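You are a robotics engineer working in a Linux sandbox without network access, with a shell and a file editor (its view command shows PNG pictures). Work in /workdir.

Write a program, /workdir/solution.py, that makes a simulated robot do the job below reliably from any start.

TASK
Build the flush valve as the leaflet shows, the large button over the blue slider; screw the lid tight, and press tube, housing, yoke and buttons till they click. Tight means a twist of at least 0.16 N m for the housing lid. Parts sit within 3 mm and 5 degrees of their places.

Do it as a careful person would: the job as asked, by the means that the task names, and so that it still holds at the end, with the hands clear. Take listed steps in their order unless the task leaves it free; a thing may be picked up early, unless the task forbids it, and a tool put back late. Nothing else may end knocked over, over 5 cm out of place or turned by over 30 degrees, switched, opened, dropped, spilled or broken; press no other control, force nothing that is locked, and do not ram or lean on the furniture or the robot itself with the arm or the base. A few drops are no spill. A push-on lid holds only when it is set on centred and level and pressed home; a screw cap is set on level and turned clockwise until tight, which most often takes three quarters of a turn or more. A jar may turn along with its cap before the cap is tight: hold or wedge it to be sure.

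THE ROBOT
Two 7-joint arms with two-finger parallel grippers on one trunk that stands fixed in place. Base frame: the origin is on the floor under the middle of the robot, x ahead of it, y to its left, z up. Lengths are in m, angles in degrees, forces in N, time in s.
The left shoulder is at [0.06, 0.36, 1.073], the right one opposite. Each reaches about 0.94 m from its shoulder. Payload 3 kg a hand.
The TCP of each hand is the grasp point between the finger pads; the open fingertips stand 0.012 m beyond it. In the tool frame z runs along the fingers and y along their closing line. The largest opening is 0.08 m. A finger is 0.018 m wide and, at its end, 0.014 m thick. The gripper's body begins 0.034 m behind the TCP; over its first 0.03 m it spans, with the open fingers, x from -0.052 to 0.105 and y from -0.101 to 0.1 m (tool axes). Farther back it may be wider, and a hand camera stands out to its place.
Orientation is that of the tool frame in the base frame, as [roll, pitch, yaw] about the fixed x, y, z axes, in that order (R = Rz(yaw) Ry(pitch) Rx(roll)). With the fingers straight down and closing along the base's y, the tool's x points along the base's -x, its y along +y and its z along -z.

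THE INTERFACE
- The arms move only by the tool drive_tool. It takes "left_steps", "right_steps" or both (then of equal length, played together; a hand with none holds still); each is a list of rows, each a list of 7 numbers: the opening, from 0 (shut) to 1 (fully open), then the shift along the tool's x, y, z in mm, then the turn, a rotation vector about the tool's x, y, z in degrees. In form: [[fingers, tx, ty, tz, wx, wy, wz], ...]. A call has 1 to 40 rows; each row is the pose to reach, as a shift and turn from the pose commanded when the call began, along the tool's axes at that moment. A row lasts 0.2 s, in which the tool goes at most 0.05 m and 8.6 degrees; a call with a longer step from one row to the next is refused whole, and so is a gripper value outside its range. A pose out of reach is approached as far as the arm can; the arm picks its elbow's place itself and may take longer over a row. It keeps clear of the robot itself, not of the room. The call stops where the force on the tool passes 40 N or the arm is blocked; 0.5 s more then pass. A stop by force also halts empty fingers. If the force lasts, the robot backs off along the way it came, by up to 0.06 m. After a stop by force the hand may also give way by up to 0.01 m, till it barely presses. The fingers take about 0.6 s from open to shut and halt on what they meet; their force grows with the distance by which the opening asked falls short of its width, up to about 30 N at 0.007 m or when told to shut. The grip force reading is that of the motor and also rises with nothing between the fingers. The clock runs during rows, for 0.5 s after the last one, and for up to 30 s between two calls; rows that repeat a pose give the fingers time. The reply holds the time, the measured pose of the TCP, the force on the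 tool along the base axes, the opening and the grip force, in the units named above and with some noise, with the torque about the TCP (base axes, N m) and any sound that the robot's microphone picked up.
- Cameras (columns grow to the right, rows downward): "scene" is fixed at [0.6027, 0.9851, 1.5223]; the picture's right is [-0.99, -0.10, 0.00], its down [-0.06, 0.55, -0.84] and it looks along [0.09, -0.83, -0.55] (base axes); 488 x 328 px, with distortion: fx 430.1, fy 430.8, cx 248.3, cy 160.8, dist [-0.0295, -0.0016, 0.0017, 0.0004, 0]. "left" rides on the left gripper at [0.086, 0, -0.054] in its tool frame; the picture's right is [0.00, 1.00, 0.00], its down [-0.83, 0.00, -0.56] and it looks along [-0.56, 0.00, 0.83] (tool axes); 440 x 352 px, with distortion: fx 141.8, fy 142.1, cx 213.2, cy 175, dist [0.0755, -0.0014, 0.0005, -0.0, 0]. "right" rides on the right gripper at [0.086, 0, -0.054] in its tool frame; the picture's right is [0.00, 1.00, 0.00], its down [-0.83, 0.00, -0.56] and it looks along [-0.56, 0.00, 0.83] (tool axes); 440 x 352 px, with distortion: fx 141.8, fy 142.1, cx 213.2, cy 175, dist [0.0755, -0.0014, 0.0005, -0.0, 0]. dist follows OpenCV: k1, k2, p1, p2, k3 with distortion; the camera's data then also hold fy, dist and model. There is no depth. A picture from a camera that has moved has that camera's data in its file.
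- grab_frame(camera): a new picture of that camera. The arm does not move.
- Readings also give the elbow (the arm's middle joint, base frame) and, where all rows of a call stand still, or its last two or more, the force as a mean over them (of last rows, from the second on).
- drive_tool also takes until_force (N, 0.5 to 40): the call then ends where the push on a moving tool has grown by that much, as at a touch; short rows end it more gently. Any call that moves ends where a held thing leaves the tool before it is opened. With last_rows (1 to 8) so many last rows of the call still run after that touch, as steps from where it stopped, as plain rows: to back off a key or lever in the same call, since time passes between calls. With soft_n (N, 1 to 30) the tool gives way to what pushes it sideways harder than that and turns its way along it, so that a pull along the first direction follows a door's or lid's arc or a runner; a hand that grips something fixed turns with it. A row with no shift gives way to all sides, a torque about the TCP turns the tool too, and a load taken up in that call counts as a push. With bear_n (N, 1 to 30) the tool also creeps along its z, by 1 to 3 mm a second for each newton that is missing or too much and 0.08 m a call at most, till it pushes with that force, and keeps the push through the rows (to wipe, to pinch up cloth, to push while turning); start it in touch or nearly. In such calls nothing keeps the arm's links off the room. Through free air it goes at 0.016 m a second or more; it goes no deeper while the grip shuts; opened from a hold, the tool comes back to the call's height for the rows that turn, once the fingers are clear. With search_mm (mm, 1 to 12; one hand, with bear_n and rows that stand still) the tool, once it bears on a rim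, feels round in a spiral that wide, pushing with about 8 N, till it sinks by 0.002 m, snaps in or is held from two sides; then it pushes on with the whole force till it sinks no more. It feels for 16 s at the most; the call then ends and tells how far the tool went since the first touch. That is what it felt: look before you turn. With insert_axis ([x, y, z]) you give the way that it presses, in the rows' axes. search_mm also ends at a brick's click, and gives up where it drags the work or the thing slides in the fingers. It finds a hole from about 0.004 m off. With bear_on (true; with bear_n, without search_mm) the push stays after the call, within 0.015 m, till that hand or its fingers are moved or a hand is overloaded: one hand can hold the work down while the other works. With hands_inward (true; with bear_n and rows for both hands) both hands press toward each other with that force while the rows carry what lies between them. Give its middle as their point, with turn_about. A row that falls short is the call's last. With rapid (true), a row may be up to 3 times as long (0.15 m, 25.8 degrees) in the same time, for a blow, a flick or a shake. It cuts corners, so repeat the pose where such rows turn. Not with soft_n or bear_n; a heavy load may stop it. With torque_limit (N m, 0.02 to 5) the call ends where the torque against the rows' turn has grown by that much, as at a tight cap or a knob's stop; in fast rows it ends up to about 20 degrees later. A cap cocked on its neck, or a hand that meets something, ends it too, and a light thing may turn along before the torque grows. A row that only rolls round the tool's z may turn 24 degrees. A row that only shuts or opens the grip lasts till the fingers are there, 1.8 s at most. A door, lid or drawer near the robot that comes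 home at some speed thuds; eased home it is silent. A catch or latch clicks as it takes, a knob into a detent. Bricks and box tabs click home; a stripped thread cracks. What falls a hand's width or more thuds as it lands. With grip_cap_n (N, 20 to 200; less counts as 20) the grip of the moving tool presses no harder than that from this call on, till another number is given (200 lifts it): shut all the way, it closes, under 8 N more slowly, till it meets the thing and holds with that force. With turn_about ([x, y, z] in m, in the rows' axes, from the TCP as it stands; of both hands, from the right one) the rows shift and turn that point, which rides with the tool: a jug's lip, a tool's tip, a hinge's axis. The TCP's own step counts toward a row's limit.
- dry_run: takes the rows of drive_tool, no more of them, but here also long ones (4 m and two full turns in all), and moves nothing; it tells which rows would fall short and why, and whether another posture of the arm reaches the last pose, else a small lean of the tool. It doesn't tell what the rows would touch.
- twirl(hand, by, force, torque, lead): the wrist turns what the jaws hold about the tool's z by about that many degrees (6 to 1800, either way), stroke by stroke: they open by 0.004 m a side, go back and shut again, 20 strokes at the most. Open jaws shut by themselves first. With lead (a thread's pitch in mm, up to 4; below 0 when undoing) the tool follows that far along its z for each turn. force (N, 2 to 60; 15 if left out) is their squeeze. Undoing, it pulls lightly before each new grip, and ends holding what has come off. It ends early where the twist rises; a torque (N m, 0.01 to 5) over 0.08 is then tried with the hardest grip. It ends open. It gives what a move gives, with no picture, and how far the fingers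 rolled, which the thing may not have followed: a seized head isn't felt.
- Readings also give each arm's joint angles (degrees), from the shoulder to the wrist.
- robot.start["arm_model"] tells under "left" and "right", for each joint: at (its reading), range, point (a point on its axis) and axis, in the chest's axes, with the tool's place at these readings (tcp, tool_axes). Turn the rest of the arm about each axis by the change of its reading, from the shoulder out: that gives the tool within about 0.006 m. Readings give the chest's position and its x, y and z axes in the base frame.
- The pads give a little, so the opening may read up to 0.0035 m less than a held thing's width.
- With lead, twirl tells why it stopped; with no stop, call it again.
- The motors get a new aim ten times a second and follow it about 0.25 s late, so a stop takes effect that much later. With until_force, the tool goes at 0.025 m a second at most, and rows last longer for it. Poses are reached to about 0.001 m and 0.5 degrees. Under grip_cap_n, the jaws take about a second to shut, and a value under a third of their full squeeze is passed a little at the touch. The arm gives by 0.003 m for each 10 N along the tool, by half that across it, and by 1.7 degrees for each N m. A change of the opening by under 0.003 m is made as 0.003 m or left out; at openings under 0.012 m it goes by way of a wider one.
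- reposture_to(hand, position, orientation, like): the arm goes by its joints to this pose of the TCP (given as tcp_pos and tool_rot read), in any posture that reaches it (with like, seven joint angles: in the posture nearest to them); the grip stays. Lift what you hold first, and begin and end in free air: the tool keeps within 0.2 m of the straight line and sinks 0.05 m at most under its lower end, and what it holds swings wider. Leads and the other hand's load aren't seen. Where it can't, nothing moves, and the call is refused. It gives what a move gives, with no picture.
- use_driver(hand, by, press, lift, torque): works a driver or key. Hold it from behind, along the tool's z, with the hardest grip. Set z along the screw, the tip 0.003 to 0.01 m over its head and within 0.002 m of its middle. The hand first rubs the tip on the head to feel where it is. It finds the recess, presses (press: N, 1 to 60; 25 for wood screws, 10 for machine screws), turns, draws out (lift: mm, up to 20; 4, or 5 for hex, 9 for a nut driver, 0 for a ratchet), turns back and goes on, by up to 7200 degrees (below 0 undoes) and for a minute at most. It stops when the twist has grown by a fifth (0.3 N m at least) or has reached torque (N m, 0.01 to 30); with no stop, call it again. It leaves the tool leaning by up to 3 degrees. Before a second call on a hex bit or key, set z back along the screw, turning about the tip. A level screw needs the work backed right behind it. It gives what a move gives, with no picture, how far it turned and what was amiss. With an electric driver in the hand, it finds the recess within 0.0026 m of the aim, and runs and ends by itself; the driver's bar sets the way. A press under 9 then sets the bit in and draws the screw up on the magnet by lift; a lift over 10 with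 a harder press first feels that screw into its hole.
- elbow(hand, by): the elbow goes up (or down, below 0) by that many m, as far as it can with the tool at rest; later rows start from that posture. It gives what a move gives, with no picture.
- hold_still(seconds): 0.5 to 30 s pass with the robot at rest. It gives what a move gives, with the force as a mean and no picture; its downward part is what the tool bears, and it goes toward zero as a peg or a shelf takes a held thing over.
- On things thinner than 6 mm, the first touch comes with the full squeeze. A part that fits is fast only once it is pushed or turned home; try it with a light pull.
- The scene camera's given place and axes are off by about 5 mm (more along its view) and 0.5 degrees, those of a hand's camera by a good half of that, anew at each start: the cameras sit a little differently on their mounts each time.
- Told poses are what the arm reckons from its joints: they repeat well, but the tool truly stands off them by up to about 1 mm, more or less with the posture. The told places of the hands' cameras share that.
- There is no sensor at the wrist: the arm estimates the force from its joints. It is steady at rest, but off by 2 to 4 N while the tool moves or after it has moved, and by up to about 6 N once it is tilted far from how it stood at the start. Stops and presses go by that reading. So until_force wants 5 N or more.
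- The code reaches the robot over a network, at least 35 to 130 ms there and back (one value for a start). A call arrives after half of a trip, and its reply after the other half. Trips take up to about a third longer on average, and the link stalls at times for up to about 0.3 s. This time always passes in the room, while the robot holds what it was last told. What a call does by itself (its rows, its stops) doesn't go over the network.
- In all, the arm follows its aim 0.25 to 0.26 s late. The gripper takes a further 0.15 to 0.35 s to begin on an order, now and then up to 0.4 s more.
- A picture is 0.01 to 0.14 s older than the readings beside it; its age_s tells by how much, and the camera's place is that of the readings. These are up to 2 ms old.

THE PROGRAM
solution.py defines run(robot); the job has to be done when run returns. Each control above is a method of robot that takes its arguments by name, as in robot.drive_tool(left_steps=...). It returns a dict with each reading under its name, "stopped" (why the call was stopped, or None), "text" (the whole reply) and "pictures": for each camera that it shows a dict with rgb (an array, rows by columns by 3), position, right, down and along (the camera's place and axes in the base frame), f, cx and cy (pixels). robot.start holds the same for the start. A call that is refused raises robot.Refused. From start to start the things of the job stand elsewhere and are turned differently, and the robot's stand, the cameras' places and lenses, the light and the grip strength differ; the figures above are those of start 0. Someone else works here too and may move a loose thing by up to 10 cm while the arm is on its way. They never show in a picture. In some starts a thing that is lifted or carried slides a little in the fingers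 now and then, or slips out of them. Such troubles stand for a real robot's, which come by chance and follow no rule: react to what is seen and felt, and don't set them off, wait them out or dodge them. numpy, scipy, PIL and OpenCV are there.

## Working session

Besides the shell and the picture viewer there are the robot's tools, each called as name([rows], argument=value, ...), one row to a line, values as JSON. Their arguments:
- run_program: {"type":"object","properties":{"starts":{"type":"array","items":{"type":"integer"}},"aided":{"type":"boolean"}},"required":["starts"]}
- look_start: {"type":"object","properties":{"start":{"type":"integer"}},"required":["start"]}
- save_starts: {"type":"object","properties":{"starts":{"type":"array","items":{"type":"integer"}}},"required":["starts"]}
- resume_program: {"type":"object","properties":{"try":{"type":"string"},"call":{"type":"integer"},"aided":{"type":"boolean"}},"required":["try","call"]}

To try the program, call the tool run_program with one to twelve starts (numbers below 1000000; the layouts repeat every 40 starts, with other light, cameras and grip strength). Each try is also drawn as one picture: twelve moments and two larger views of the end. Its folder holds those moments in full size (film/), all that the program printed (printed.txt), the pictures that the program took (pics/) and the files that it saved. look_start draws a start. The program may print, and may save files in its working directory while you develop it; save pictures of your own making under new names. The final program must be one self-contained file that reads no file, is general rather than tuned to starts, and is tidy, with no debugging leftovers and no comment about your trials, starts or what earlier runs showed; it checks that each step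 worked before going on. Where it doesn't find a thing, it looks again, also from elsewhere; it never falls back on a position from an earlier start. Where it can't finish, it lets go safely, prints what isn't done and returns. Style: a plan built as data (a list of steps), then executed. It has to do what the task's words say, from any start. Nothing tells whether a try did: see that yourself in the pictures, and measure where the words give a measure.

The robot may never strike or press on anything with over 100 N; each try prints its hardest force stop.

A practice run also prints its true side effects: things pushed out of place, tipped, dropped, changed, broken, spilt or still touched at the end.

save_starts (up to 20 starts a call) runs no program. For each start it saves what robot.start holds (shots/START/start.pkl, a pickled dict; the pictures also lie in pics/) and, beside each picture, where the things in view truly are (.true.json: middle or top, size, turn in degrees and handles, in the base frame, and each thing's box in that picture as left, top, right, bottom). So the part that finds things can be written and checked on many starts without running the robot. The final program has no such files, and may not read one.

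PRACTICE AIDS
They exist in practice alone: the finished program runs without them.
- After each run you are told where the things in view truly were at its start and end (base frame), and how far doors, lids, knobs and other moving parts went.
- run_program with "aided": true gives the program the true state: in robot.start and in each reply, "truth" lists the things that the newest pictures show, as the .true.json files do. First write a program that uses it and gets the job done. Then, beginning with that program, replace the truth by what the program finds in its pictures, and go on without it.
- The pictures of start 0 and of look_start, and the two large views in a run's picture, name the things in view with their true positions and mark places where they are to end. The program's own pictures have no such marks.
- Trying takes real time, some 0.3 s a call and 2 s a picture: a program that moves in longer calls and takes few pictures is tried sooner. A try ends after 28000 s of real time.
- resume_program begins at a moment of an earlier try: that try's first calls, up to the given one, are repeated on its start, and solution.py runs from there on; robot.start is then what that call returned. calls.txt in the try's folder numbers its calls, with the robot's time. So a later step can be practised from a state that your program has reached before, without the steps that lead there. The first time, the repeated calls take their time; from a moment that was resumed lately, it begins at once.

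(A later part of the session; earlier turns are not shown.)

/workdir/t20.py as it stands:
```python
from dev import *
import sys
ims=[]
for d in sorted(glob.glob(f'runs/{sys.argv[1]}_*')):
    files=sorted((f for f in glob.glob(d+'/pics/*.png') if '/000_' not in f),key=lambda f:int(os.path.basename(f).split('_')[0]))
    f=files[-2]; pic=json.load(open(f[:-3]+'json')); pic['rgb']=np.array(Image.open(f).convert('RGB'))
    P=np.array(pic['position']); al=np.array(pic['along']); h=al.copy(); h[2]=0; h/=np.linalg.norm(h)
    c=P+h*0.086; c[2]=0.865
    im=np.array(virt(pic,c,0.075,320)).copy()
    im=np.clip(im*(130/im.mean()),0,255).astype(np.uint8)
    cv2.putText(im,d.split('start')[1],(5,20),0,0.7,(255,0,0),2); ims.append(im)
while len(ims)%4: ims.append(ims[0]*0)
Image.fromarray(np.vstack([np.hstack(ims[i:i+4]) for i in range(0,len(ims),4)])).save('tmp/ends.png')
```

run_program(starts=[156,157,158,159,160,161,162,163,164,165,166,167])

```text
start 156: the program ran to its end; ended at 863 s after 456 calls; force stops 0; side effects: none; picture: runs/046_start156/film.png
truly, at the start (base frame, m): valve seat middle [0.749, -0.095, 0.761], turned -83.0 degrees; valve seal middle [0.598, 0.016, 0.748], turned -124.0 degrees; ring float middle [0.729, 0.179, 0.757], turned -94.0 degrees; guide post middle [0.829, -0.279, 0.788], turned -120.0 degrees; level slider middle [0.632, -0.139, 0.752], turned -69.0 degrees; guide post middle [0.801, -0.326, 0.788], turned -120.0 degrees; level slider middle [0.594, -0.209, 0.752], turned -54.0 degrees; lift tube middle [0.86, -0.226, 0.804], turned -120.0 degrees; valve housing middle [0.852, 0.068, 0.785], turned -97.0 degrees; housing lid middle [0.834, 0.27, 0.748], turned -123.0 degrees; button yoke middle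 [0.72, -0.446, 0.752], turned -128.0 degrees; large push button middle [0.68, -0.202, 0.749], turned -95.0 degrees; small push button middle [0.701, -0.249, 0.749], turned -112.0 degrees
truly, at the end (base frame, m): valve seat middle [0.763, -0.092, 0.761], turned -156.0 degrees; level slider middle [0.725, -0.108, 0.83], turned -156.0 degrees; valve housing middle [0.763, -0.092, 0.819], turned -156.0 degrees; housing lid middle [0.763, -0.092, 0.86], turned 127.0 degrees; worn cartridge middle [0.815, 0.92, 0.777], turned -110.0 degrees

start 157: the program ran to its end; ended at 906 s after 464 calls; force stops 0; side effects: none; picture: runs/046_start157/film.png
truly, at the start (base frame, m): valve seat middle [0.702, -0.077, 0.761], turned -115.0 degrees; valve seal middle [0.672, 0.068, 0.748], turned -125.0 degrees; ring float middle [0.602, 0.176, 0.757], turned -99.0 degrees; guide post middle [0.832, -0.353, 0.788], turned -106.0 degrees; level slider middle [0.672, -0.193, 0.752], turned -80.0 degrees; guide post middle [0.817, -0.405, 0.788], turned -106.0 degrees; level slider middle [0.553, -0.262, 0.752], turned -75.0 degrees; lift tube middle [0.849, -0.294, 0.804], turned -106.0 degrees; valve housing middle [0.86, 0.019, 0.785], turned -64.0 degrees; housing lid middle [0.721, 0.212, 0.748], turned -102.0 degrees; button yoke middle [0.655, -0.455, 0.752], turned -101.0 degrees; large push button middle [0.725, -0.232, 0.749], turned -84.0 degrees; small push button middle [0.725, -0.299, 0.749], turned -63.0 degrees
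truly, at the end (base frame, m): valve seat middle [0.711, -0.074, 0.761], turned 174.0 degrees; level slider middle [0.751, -0.079, 0.83], turned 174.0 degrees; level slider middle [0.67, -0.069, 0.83], turned 173.0 degrees; lift tube middle [0.711, -0.074, 0.826], turned -155.0 degrees; valve housing middle [0.711, -0.074, 0.819], turned 174.0 degrees; housing lid middle [0.711, -0.074, 0.86], turned 176.0 degrees; button yoke middle [0.711, -0.074, 0.889], turned 173.0 degrees; large push button middle [0.723, -0.076, 0.902], turned 174.0 degrees; small push button middle [0.693, -0.072, 0.902], turned -6.0 degrees; post stand middle [0.833, -0.35, 0.754], turned -106.0 degrees; worn cartridge middle [0.815, 0.92, 0.777], turned -110.0 degrees
install small button: the small button has slipped out of the fingers

start 158: the program ran to its end; ended at 932 s after 520 calls; force stops 0; side effects: none; picture: runs/046_start158/film.png
truly, at the start (base frame, m): valve seat middle [0.727, -0.036, 0.761], turned -98.0 degrees; valve seal middle [0.609, 0.061, 0.748], turned -82.0 degrees; ring float middle [0.622, 0.173, 0.757], turned -86.0 degrees; guide post middle [0.801, -0.387, 0.788], turned -100.0 degrees; level slider middle [0.66, -0.25, 0.752], turned -75.0 degrees; guide post middle [0.791, -0.44, 0.788], turned -100.0 degrees; level slider middle [0.707, -0.216, 0.752], turned -42.0 degrees; lift tube middle [0.812, -0.326, 0.804], turned -100.0 degrees; valve housing middle [0.75, 0.127, 0.785], turned -93.0 degrees; housing lid middle [0.809, 0.261, 0.748], turned -52.0 degrees; button yoke middle [0.683, -0.417, 0.752], turned -108.0 degrees; large push button middle [0.599, -0.171, 0.749], turned -113.0 degrees; small push button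 middle [0.605, -0.223, 0.749], turned -69.0 degrees; post stand middle [0.801, -0.383, 0.754], turned -100.0 degrees
truly, at the end (base frame, m): valve seat middle [0.733, -0.029, 0.761], turned -169.0 degrees; guide post middle [0.774, -0.021, 0.844], turned 11.0 degrees; level slider middle [0.773, -0.021, 0.83], turned -169.0 degrees; guide post middle [0.693, -0.036, 0.844], turned -79.0 degrees; level slider middle [0.693, -0.036, 0.83], turned -169.0 degrees; lift tube middle [0.733, -0.029, 0.826], turned -155.0 degrees; valve housing middle [0.733, -0.029, 0.819], turned -169.0 degrees; housing lid middle [0.733, -0.029, 0.86], turned -156.0 degrees; button yoke middle [0.733, -0.029, 0.889], turned -169.0 degrees; large push button middle [0.746, -0.026, 0.902], turned -169.0 degrees; small push button middle [0.716, -0.032, 0.902], turned -169.0 degrees; post stand middle [0.801, -0.383, 0.754], turned -100.0 degrees
install float: the float has slipped out of the fingers
install lid: the lid has slipped out of the fingers
install small button: the small button has slipped out of the fingers

start 159: the program ran to its end; ended at 799 s after 430 calls; force stops 0; side effects: none; picture: runs/046_start159/film.png
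truly, at the start (base frame, m): valve seat middle [0.679, -0.106, 0.761], turned -91.0 degrees; valve seal middle [0.709, -0.013, 0.748], turned -94.0 degrees; ring float middle [0.611, 0.108, 0.757], turned -87.0 degrees; guide post middle [0.85, -0.371, 0.788], turned -65.0 degrees; level slider middle [0.581, -0.246, 0.752], turned -104.0 degrees; guide post middle [0.873, -0.42, 0.788], turned -65.0 degrees; level slider middle [0.697, -0.207, 0.752], turned -92.0 degrees; lift tube middle [0.824, -0.315, 0.804], turned -65.0 degrees; valve housing middle [0.878, 0.088, 0.785], turned -81.0 degrees; housing lid middle [0.746, 0.194, 0.748], turned -102.0 degrees; button yoke middle [0.67, -0.399, 0.752], turned -130.0 degrees; large push button middle [0.792, -0.115, 0.749], turned -67.0 degrees; small push button middle [0.586, -0.322, 0.749], turned -123.0 degrees
truly, at the end (base frame, m): valve seat middle [0.685, -0.096, 0.761], turned -165.0 degrees; guide post middle [0.725, -0.086, 0.844], turned 13.0 degrees; level slider middle [0.725, -0.086, 0.83], turned -166.0 degrees; guide post middle [0.645, -0.105, 0.844], turned 103.0 degrees; level slider middle [0.645, -0.105, 0.83], turned -167.0 degrees; lift tube middle [0.686, -0.095, 0.826], turned -120.0 degrees; valve housing middle [0.685, -0.096, 0.819], turned -166.0 degrees; housing lid middle [0.685, -0.096, 0.86], turned 167.0 degrees; button yoke middle [0.685, -0.096, 0.889], turned -167.0 degrees; large push button middle [0.697, -0.093, 0.902], turned -167.0 degrees; small push button middle [0.668, -0.1, 0.902], turned -167.0 degrees; post stand middle [0.848, -0.368, 0.754], turned -65.0 degrees; worn cartridge middle [0.815, 0.92, 0.777], turned -110.0 degrees

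start 160: the program ran to its end; ended at 794 s after 426 calls; force stops 0; side effects: none; picture: runs/046_start160/film.png
truly, at the start (base frame, m): valve seat middle [0.743, -0.057, 0.761], turned -54.0 degrees; valve seal middle [0.625, -0.061, 0.748], turned -127.0 degrees; ring float middle [0.646, 0.159, 0.757], turned -105.0 degrees; guide post middle [0.794, -0.277, 0.788], turned -108.0 degrees; level slider middle [0.595, -0.227, 0.752], turned -127.0 degrees; guide post middle [0.778, -0.329, 0.788], turned -108.0 degrees; level slider middle [0.653, -0.292, 0.752], turned -91.0 degrees; lift tube middle [0.813, -0.218, 0.804], turned -108.0 degrees; valve housing middle [0.742, 0.144, 0.785], turned -115.0 degrees; housing lid middle [0.792, 0.253, 0.748], turned -102.0 degrees; button yoke middle [0.653, -0.469, 0.752], turned -60.0 degrees; large push button middle [0.628, -0.151, 0.749], turned -97.0 degrees; small push button middle [0.707, -0.204, 0.749], turned -74.0 degrees; post stand middle [0.795, -0.274, 0.754], turned -108.0 degrees
truly, at the end (base frame, m): valve seat middle [0.752, -0.049, 0.761], turned -124.0 degrees; level slider middle [0.775, -0.015, 0.83], turned -124.0 degrees; guide post middle [0.729, -0.082, 0.844], turned -124.0 degrees; level slider middle [0.729, -0.082, 0.83], turned -124.0 degrees; valve housing middle [0.752, -0.049, 0.819], turned -124.0 degrees; housing lid middle [0.752, -0.049, 0.86], turned 165.0 degrees; button yoke middle [0.752, -0.049, 0.889], turned -124.0 degrees; large push button middle [0.759, -0.038, 0.902], turned -124.0 degrees; small push button middle [0.742, -0.064, 0.902], turned -124.0 degrees; worn cartridge middle [0.815, 0.92, 0.777], turned -110.0 degrees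; post stand middle [0.795, -0.274, 0.754], turned -108.0 degrees

start 161: the program ran to its end; ended at 873 s after 461 calls; force stops 0; side effects: none; picture: runs/046_start161/film.png
truly, at the start (base frame, m): valve seat middle [0.738, -0.078, 0.761], turned -62.0 degrees; valve seal middle [0.563, 0.0, 0.748], turned -96.0 degrees; ring float middle [0.66, 0.199, 0.757], turned -116.0 degrees; guide post middle [0.861, -0.338, 0.788], turned -77.0 degrees; level slider middle [0.627, -0.187, 0.752], turned -86.0 degrees; guide post middle [0.873, -0.39, 0.788], turned -77.0 degrees; level slider middle [0.628, -0.325, 0.752], turned -100.0 degrees; lift tube middle [0.847, -0.277, 0.804], turned -77.0 degrees; valve housing middle [0.725, 0.058, 0.785], turned -81.0 degrees; housing lid middle [0.773, 0.263, 0.748], turned -123.0 degrees; button yoke middle [0.743, -0.435, 0.752], turned -74.0 degrees; large push button middle [0.687, -0.217, 0.749], turned -80.0 degrees; small push button middle [0.805, -0.197, 0.749], turned -101.0 degrees
truly, at the end (base frame, m): valve seat middle [0.746, -0.076, 0.761], turned -135.0 degrees; guide post middle [0.716, -0.103, 0.844], turned -47.0 degrees; level slider middle [0.716, -0.104, 0.83], turned -137.0 degrees; valve housing middle [0.746, -0.076, 0.819], turned -137.0 degrees; housing lid middle [0.746, -0.076, 0.86], turned 130.0 degrees; button yoke middle [0.746, -0.076, 0.889], turned -137.0 degrees; large push button middle [0.755, -0.067, 0.902], turned -137.0 degrees; small push button middle [0.733, -0.088, 0.902], turned 42.0 degrees; post stand middle [0.86, -0.334, 0.754], turned -77.0 degrees; worn cartridge middle [0.815, 0.92, 0.777], turned -110.0 degrees
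install small button: the small button has slipped out of the fingers

start 162: the program ran to its end; ended at 850 s after 449 calls; force stops 0; side effects: none; picture: runs/046_start162/film.png
truly, at the start (base frame, m): valve seat middle [0.687, -0.066, 0.761], turned -89.0 degrees; valve seal middle [0.606, 0.05, 0.748], turned -57.0 degrees; ring float middle [0.69, 0.191, 0.757], turned -74.0 degrees; guide post middle [0.788, -0.308, 0.788], turned -102.0 degrees; level slider middle [0.694, -0.166, 0.752], turned -70.0 degrees; guide post middle [0.776, -0.36, 0.788], turned -102.0 degrees; level slider middle [0.609, -0.202, 0.752], turned -71.0 degrees; lift tube middle [0.801, -0.247, 0.804], turned -102.0 degrees; valve housing middle [0.688, 0.056, 0.785], turned -89.0 degrees; housing lid middle [0.808, 0.183, 0.748], turned -110.0 degrees; button yoke middle [0.598, -0.432, 0.752], turned -87.0 degrees; large push button middle [0.772, -0.112, 0.749], turned -67.0 degrees; small push button middle [0.644, -0.325, 0.749], turned -87.0 degrees; post stand middle [0.789, -0.304, 0.754], turned -102.0 degrees
truly, at the end (base frame, m): valve seat middle [0.696, -0.059, 0.761], turned -163.0 degrees; level slider middle [0.735, -0.048, 0.83], turned -164.0 degrees; guide post middle [0.657, -0.071, 0.844], turned -74.0 degrees; level slider middle [0.656, -0.071, 0.83], turned -164.0 degrees; valve housing middle [0.696, -0.059, 0.819], turned -164.0 degrees; housing lid middle [0.696, -0.059, 0.86], turned 162.0 degrees; button yoke middle [0.696, -0.059, 0.889], turned -164.0 degrees; large push button middle [0.708, -0.056, 0.902], turned -164.0 degrees; small push button middle [0.678, -0.064, 0.902], turned -164.0 degrees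; post stand middle [0.789, -0.304, 0.754], turned -102.0 degrees; worn cartridge middle [0.815, 0.92, 0.777], turned -110.0 degrees

start 163: the program ran to its end; ended at 978 s after 533 calls; force stops 0; side effects: none; picture: runs/046_start163/film.png
truly, at the start (base frame, m): valve seat middle [0.71, -0.077, 0.761], turned -68.0 degrees; valve seal middle [0.589, -0.028, 0.748], turned -61.0 degrees; ring float middle [0.623, 0.17, 0.757], turned -81.0 degrees; guide post middle [0.798, -0.247, 0.788], turned -78.0 degrees; level slider middle [0.657, -0.203, 0.752], turned -104.0 degrees; guide post middle [0.809, -0.3, 0.788], turned -78.0 degrees; level slider middle [0.661, -0.253, 0.752], turned -72.0 degrees; lift tube middle [0.785, -0.187, 0.804], turned -78.0 degrees; valve housing middle [0.789, 0.064, 0.785], turned -96.0 degrees; housing lid middle [0.814, 0.214, 0.748], turned -74.0 degrees; button yoke middle [0.74, -0.403, 0.752], turned -122.0 degrees; large push button middle [0.714, -0.195, 0.749], turned -91.0 degrees; small push button middle [0.662, -0.298, 0.749], turned -99.0 degrees; post stand middle [0.797, -0.243, 0.754], turned -78.0 degrees
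truly, at the end (base frame, m): valve seat middle [0.721, -0.07, 0.761], turned -137.0 degrees; guide post middle [0.691, -0.099, 0.844], turned -45.0 degrees; level slider middle [0.692, -0.099, 0.83], turned -135.0 degrees; valve housing middle [0.721, -0.07, 0.819], turned -135.0 degrees; housing lid middle [0.721, -0.07, 0.86], turned -179.0 degrees; button yoke middle [0.721, -0.07, 0.889], turned -136.0 degrees; large push button middle [0.729, -0.061, 0.902], turned -136.0 degrees; small push button middle [0.708, -0.082, 0.902], turned -136.0 degrees; worn cartridge middle [0.815, 0.92, 0.777], turned -110.0 degrees
install float: the float has slipped out of the fingers
install small button: the small button has slipped out of the fingers

start 164: the program ran to its end; ended at 1016 s after 497 calls; force stops 0; side effects: none; picture: runs/046_start164/film.png
truly, at the start (base frame, m): valve seat middle [0.735, -0.095, 0.761], turned -82.0 degrees; valve seal middle [0.593, 0.037, 0.748], turned -58.0 degrees; ring float middle [0.637, 0.129, 0.757], turned -96.0 degrees; guide post middle [0.813, -0.271, 0.788], turned -90.0 degrees; level slider middle [0.594, -0.147, 0.752], turned -88.0 degrees; guide post middle [0.813, -0.325, 0.788], turned -90.0 degrees; level slider middle [0.66, -0.346, 0.752], turned -93.0 degrees; lift tube middle [0.812, -0.209, 0.804], turned -90.0 degrees; valve housing middle [0.726, 0.096, 0.785], turned -99.0 degrees; housing lid middle [0.672, 0.267, 0.748], turned -94.0 degrees; button yoke middle [0.711, -0.419, 0.752], turned -88.0 degrees; large push button middle [0.67, -0.25, 0.749], turned -65.0 degrees; small push button middle [0.579, -0.257, 0.749], turned -118.0 degrees; post stand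 middle [0.813, -0.267, 0.754], turned -90.0 degrees
truly, at the end (base frame, m): valve seat middle [0.744, -0.088, 0.761], turned -152.0 degrees; level slider middle [0.78, -0.068, 0.83], turned -152.0 degrees; guide post middle [0.709, -0.108, 0.844], turned -62.0 degrees; level slider middle [0.709, -0.108, 0.83], turned -152.0 degrees; valve housing middle [0.744, -0.088, 0.819], turned -151.0 degrees; housing lid middle [0.744, -0.088, 0.86], turned 160.0 degrees; button yoke middle [0.744, -0.088, 0.889], turned -152.0 degrees; large push button middle [0.755, -0.082, 0.902], turned 28.0 degrees; small push button middle [0.729, -0.097, 0.902], turned 29.0 degrees; worn cartridge middle [0.815, 0.92, 0.777], turned -110.0 degrees
install housing: the housing has slipped out of the fingers

start 165: the program ran to its end; ended at 1011 s after 551 calls; force stops 0; side effects: none; picture: runs/046_start165/film.png
truly, at the start (base frame, m): valve seat middle [0.724, -0.065, 0.761], turned -110.0 degrees; valve seal middle [0.584, -0.025, 0.748], turned -77.0 degrees; ring float middle [0.586, 0.072, 0.757], turned -126.0 degrees; guide post middle [0.86, -0.331, 0.788], turned -120.0 degrees; level slider middle [0.647, -0.243, 0.752], turned -118.0 degrees; guide post middle [0.833, -0.378, 0.788], turned -120.0 degrees; level slider middle [0.557, -0.225, 0.752], turned -100.0 degrees; lift tube middle [0.892, -0.278, 0.804], turned -120.0 degrees; valve housing middle [0.7, 0.146, 0.785], turned -72.0 degrees; housing lid middle [0.691, 0.284, 0.748], turned -111.0 degrees; button yoke middle [0.706, -0.463, 0.752], turned -67.0 degrees; large push button middle [0.728, -0.246, 0.749], turned -69.0 degrees; small push button middle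 [0.663, -0.323, 0.749], turned -65.0 degrees
truly, at the end (base frame, m): valve seat middle [0.731, -0.06, 0.761], turned 178.0 degrees; level slider middle [0.771, -0.062, 0.83], turned 178.0 degrees; level slider middle [0.69, -0.058, 0.83], turned 178.0 degrees; valve housing middle [0.731, -0.06, 0.819], turned 178.0 degrees; housing lid middle [0.731, -0.06, 0.86], turned 142.0 degrees; button yoke middle [0.731, -0.06, 0.889], turned 178.0 degrees; large push button middle [0.743, -0.06, 0.902], turned 178.0 degrees; small push button middle [0.713, -0.059, 0.902], turned -2.0 degrees; post stand middle [0.862, -0.328, 0.754], turned -120.0 degrees; worn cartridge middle [0.815, 0.92, 0.777], turned -110.0 degrees
install post #2: the post #2 has slipped out of the fingers
install yoke: the yoke has slipped out of the fingers
install small button: the small button has slipped out of the fingers

start 166: the program ran to its end; ended at 782 s after 425 calls; force stops 0; side effects: none; picture: runs/046_start166/film.png
truly, at the start (base frame, m): valve seat middle [0.66, -0.068, 0.761], turned -119.0 degrees; valve seal middle [0.627, 0.069, 0.748], turned -91.0 degrees; ring float middle [0.594, 0.138, 0.757], turned -78.0 degrees; guide post middle [0.821, -0.307, 0.788], turned -67.0 degrees; level slider middle [0.557, -0.162, 0.752], turned -110.0 degrees; guide post middle [0.842, -0.356, 0.788], turned -67.0 degrees; level slider middle [0.696, -0.181, 0.752], turned -101.0 degrees; lift tube middle [0.796, -0.25, 0.804], turned -67.0 degrees; valve housing middle [0.704, 0.101, 0.785], turned -91.0 degrees; housing lid middle [0.603, 0.226, 0.748], turned -124.0 degrees; button yoke middle [0.614, -0.438, 0.752], turned -95.0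 degrees; large push button middle [0.68, -0.23, 0.749], turned -93.0 degrees; small push button middle [0.673, -0.29, 0.749], turned -126.0 degrees; post stand middle [0.819, -0.303, 0.754], turned -67.0 degrees
truly, at the end (base frame, m): valve seat middle [0.669, -0.061, 0.761], turned 176.0 degrees; valve seal middle [0.669, -0.06, 0.782], turned 161.0 degrees; ring float middle [0.669, -0.061, 0.813], turned -158.0 degrees; guide post middle [0.71, -0.064, 0.844], turned -5.0 degrees; level slider middle [0.709, -0.064, 0.83], turned -5.0 degrees; guide post middle [0.628, -0.057, 0.844], turned -5.0 degrees; level slider middle [0.629, -0.056, 0.83], turned 175.0 degrees; lift tube middle [0.669, -0.06, 0.826], turned -110.0 degrees; valve housing middle [0.669, -0.061, 0.819], turned 175.0 degrees; housing lid middle [0.669, -0.061, 0.86], turned 156.0 degrees; button yoke middle [0.669, -0.061, 0.889], turned 175.0 degrees; large push button middle [0.681, -0.062, 0.902], turned 175.0 degrees; small push button middle [0.651, -0.059, 0.902], turned -6.0 degrees; post stand middle [0.819, -0.303, 0.754], turned -67.0 degrees; worn cartridge middle [0.815, 0.92, 0.777], turned -110.0 degrees
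install blue slider: the blue slider is not where it was

start 167: the program ran to its end; ended at 853 s after 441 calls; force stops 0; side effects: none; picture: runs/046_start167/film.png
truly, at the start (base frame, m): valve seat middle [0.694, -0.089, 0.761], turned -105.0 degrees; valve seal middle [0.708, 0.065, 0.748], turned -125.0 degrees; ring float middle [0.684, 0.178, 0.757], turned -74.0 degrees; guide post middle [0.797, -0.303, 0.788], turned -78.0 degrees; level slider middle [0.557, -0.185, 0.752], turned -136.0 degrees; guide post middle [0.808, -0.356, 0.788], turned -78.0 degrees; level slider middle [0.553, -0.268, 0.752], turned -84.0 degrees; lift tube middle [0.784, -0.242, 0.804], turned -78.0 degrees; valve housing middle [0.804, 0.06, 0.785], turned -66.0 degrees; housing lid middle [0.777, 0.196, 0.748], turned -94.0 degrees; button yoke middle [0.584, -0.388, 0.752], turned -112.0 degrees; large push button middle [0.579, -0.113, 0.749], turned -45.0 degrees; small push button middle [0.61, -0.266, 0.749], turned -88.0 degrees; post stand middle [0.796, -0.299, 0.754], turned -78.0 degrees
truly, at the end (base frame, m): valve seat middle [0.703, -0.084, 0.761], turned -178.0 degrees; guide post middle [0.744, -0.083, 0.844], turned 2.0 degrees; level slider middle [0.744, -0.083, 0.83], turned -178.0 degrees; guide post middle [0.663, -0.085, 0.844], turned -88.0 degrees; level slider middle [0.663, -0.085, 0.83], turned -178.0 degrees; lift tube middle [0.704, -0.084, 0.826], turned -133.0 degrees; valve housing middle [0.703, -0.084, 0.819], turned -178.0 degrees; housing lid middle [0.703, -0.084, 0.86], turned 164.0 degrees; button yoke middle [0.703, -0.084, 0.889], turned -178.0 degrees; large push button middle [0.716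, -0.084, 0.902], turned 2.0 degrees; small push button middle [0.685, -0.085, 0.902], turned -178.0 degrees; post stand middle [0.796, -0.299, 0.754], turned -78.0 degrees
```

```bash
cd /workdir; python3 t20.py 046; ls runs/046_start156/film
```

```text
00_0s.png
01_27s.png
02_87s.png
03_118s.png
04_152s.png
05_197s.png
06_280s.png
07_352s.png
08_441s.png
09_545s.png
10_752s.png
11_863s.png
```

View /workdir/tmp/ends.png

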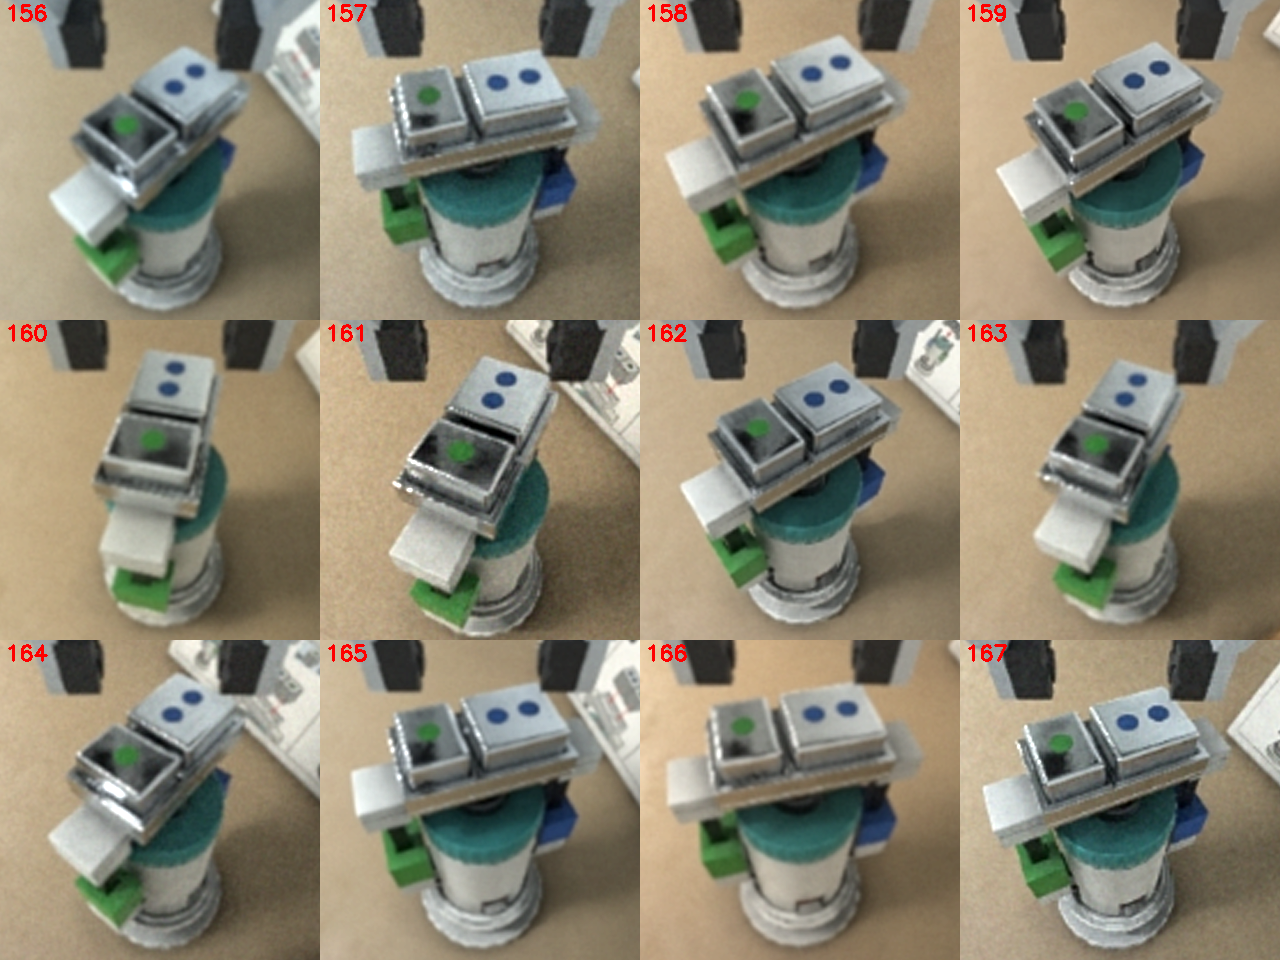

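View /workdir/runs/046_start156/film.png

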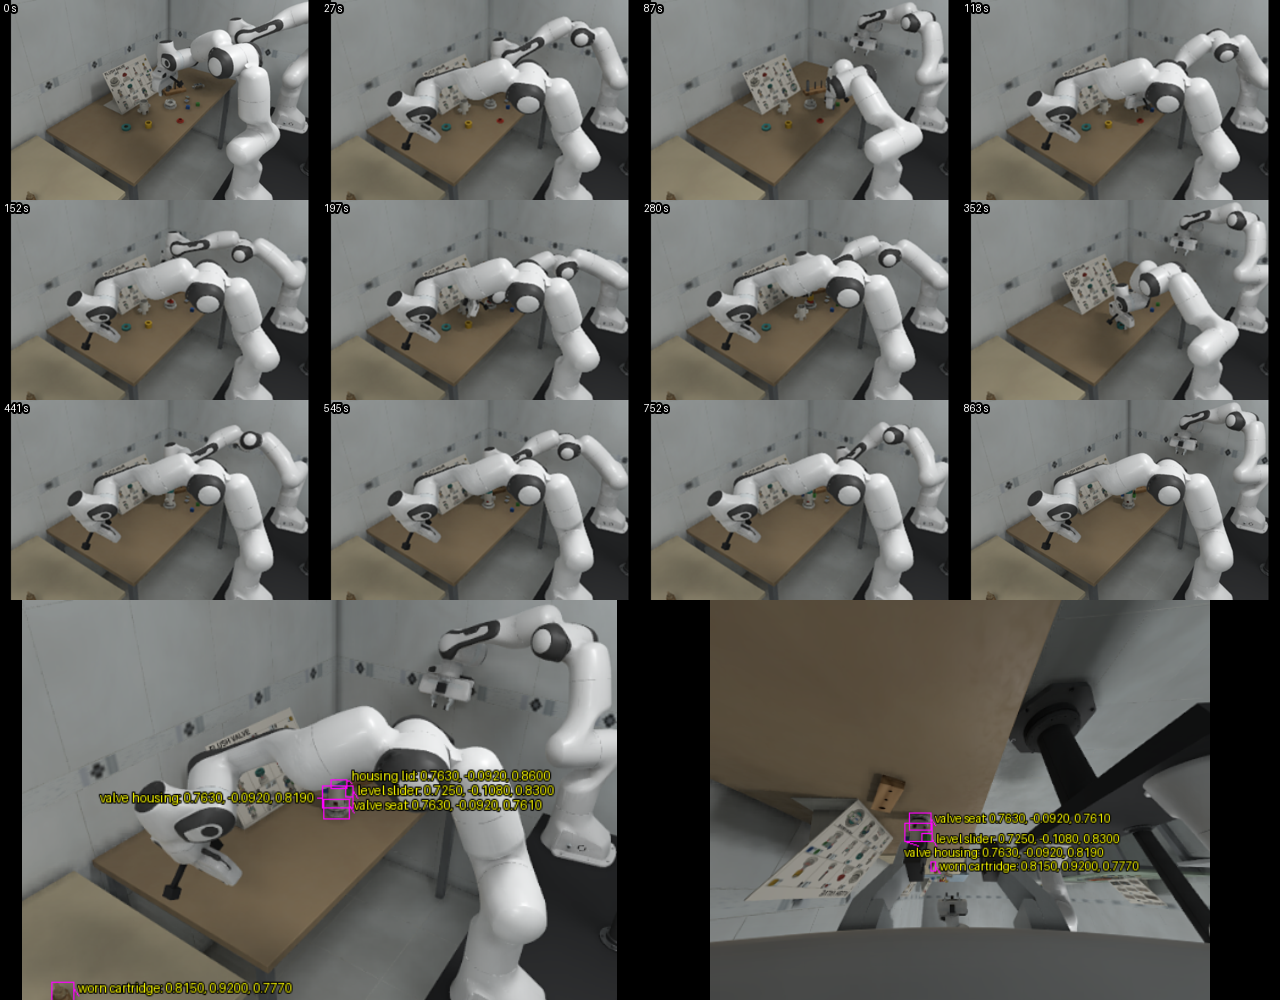

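```bash
cd /workdir; cmp solution.py old/final2.py && cmp solution.py runs/046_start167/solution.py && echo "same as tested"; grep -n "open(\|pickle\|truth\|trace\|import " solution.py; grep -n "print(" solution.py; grep -c . solution.py; cat runs/04[56]_*/printed.txt | sed 's/.*: the [a-z #0-9]* \(has slipped\|is not\)/\1/' | sort | uniq -c; grep -l slipped runs/04[56]_*/printed.txt | wc -l; tail -22 solution.py
```

```text
same as tested
7:import copy
8:import itertools
9:from dataclasses import dataclass, field
10:from functools import cached_property
12:import cv2
13:import numpy as np
14:from scipy import ndimage
15:from scipy.linalg import block_diag
16:from scipy.spatial.transform import Rotation
1484:            print(f"No click was heard from the {step.part}.")
1498:        print(f"The {step.part} may not stand square.")
1574:                print(f"{describe(action, *details)}: {mishap}")
1609:            print("Not done:", ", ".join(describe(*each) for each in PLAN[index:]))
1325
     11 has slipped out of the fingers
      4 is not where it was
6
    Fitting("yoke", "housing", (0, 102.5), mouth=7.5, press=25, tips=22),
    Fitting("large button", "yoke", (-12.3, 16.5), mouth=8.3, press=20),
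    Fitting("small button", "yoke", (17.8, 16.5), mouth=8.3, press=20),
]
FOLLOW_UPS = {"housing": [("slide_valve", BERTH)], "lid": [("tighten",), ("slide_valve", BERTH)]}
PLAN = [("survey",), ("make_room", FITTINGS), ("inspect",)]
for fitting in FITTINGS:
    wanted = {"install": True, "press": fitting.press, "square": "slider" in fitting.part}
    PLAN += [(action, fitting) for action in wanted if wanted[action]] + FOLLOW_UPS.get(fitting.part, [])


def describe(action, *details):
    return " ".join([*action.split("_"), *(each.part for each in details if isinstance(each, Fitting))])


def run(robot):
    job = Job(robot)
    for index, step in enumerate(PLAN):
        if not job.attempt(*step):
            print("Not done:", ", ".join(describe(*each) for each in PLAN[index:]))
            break
    job.attempt("finish")
```

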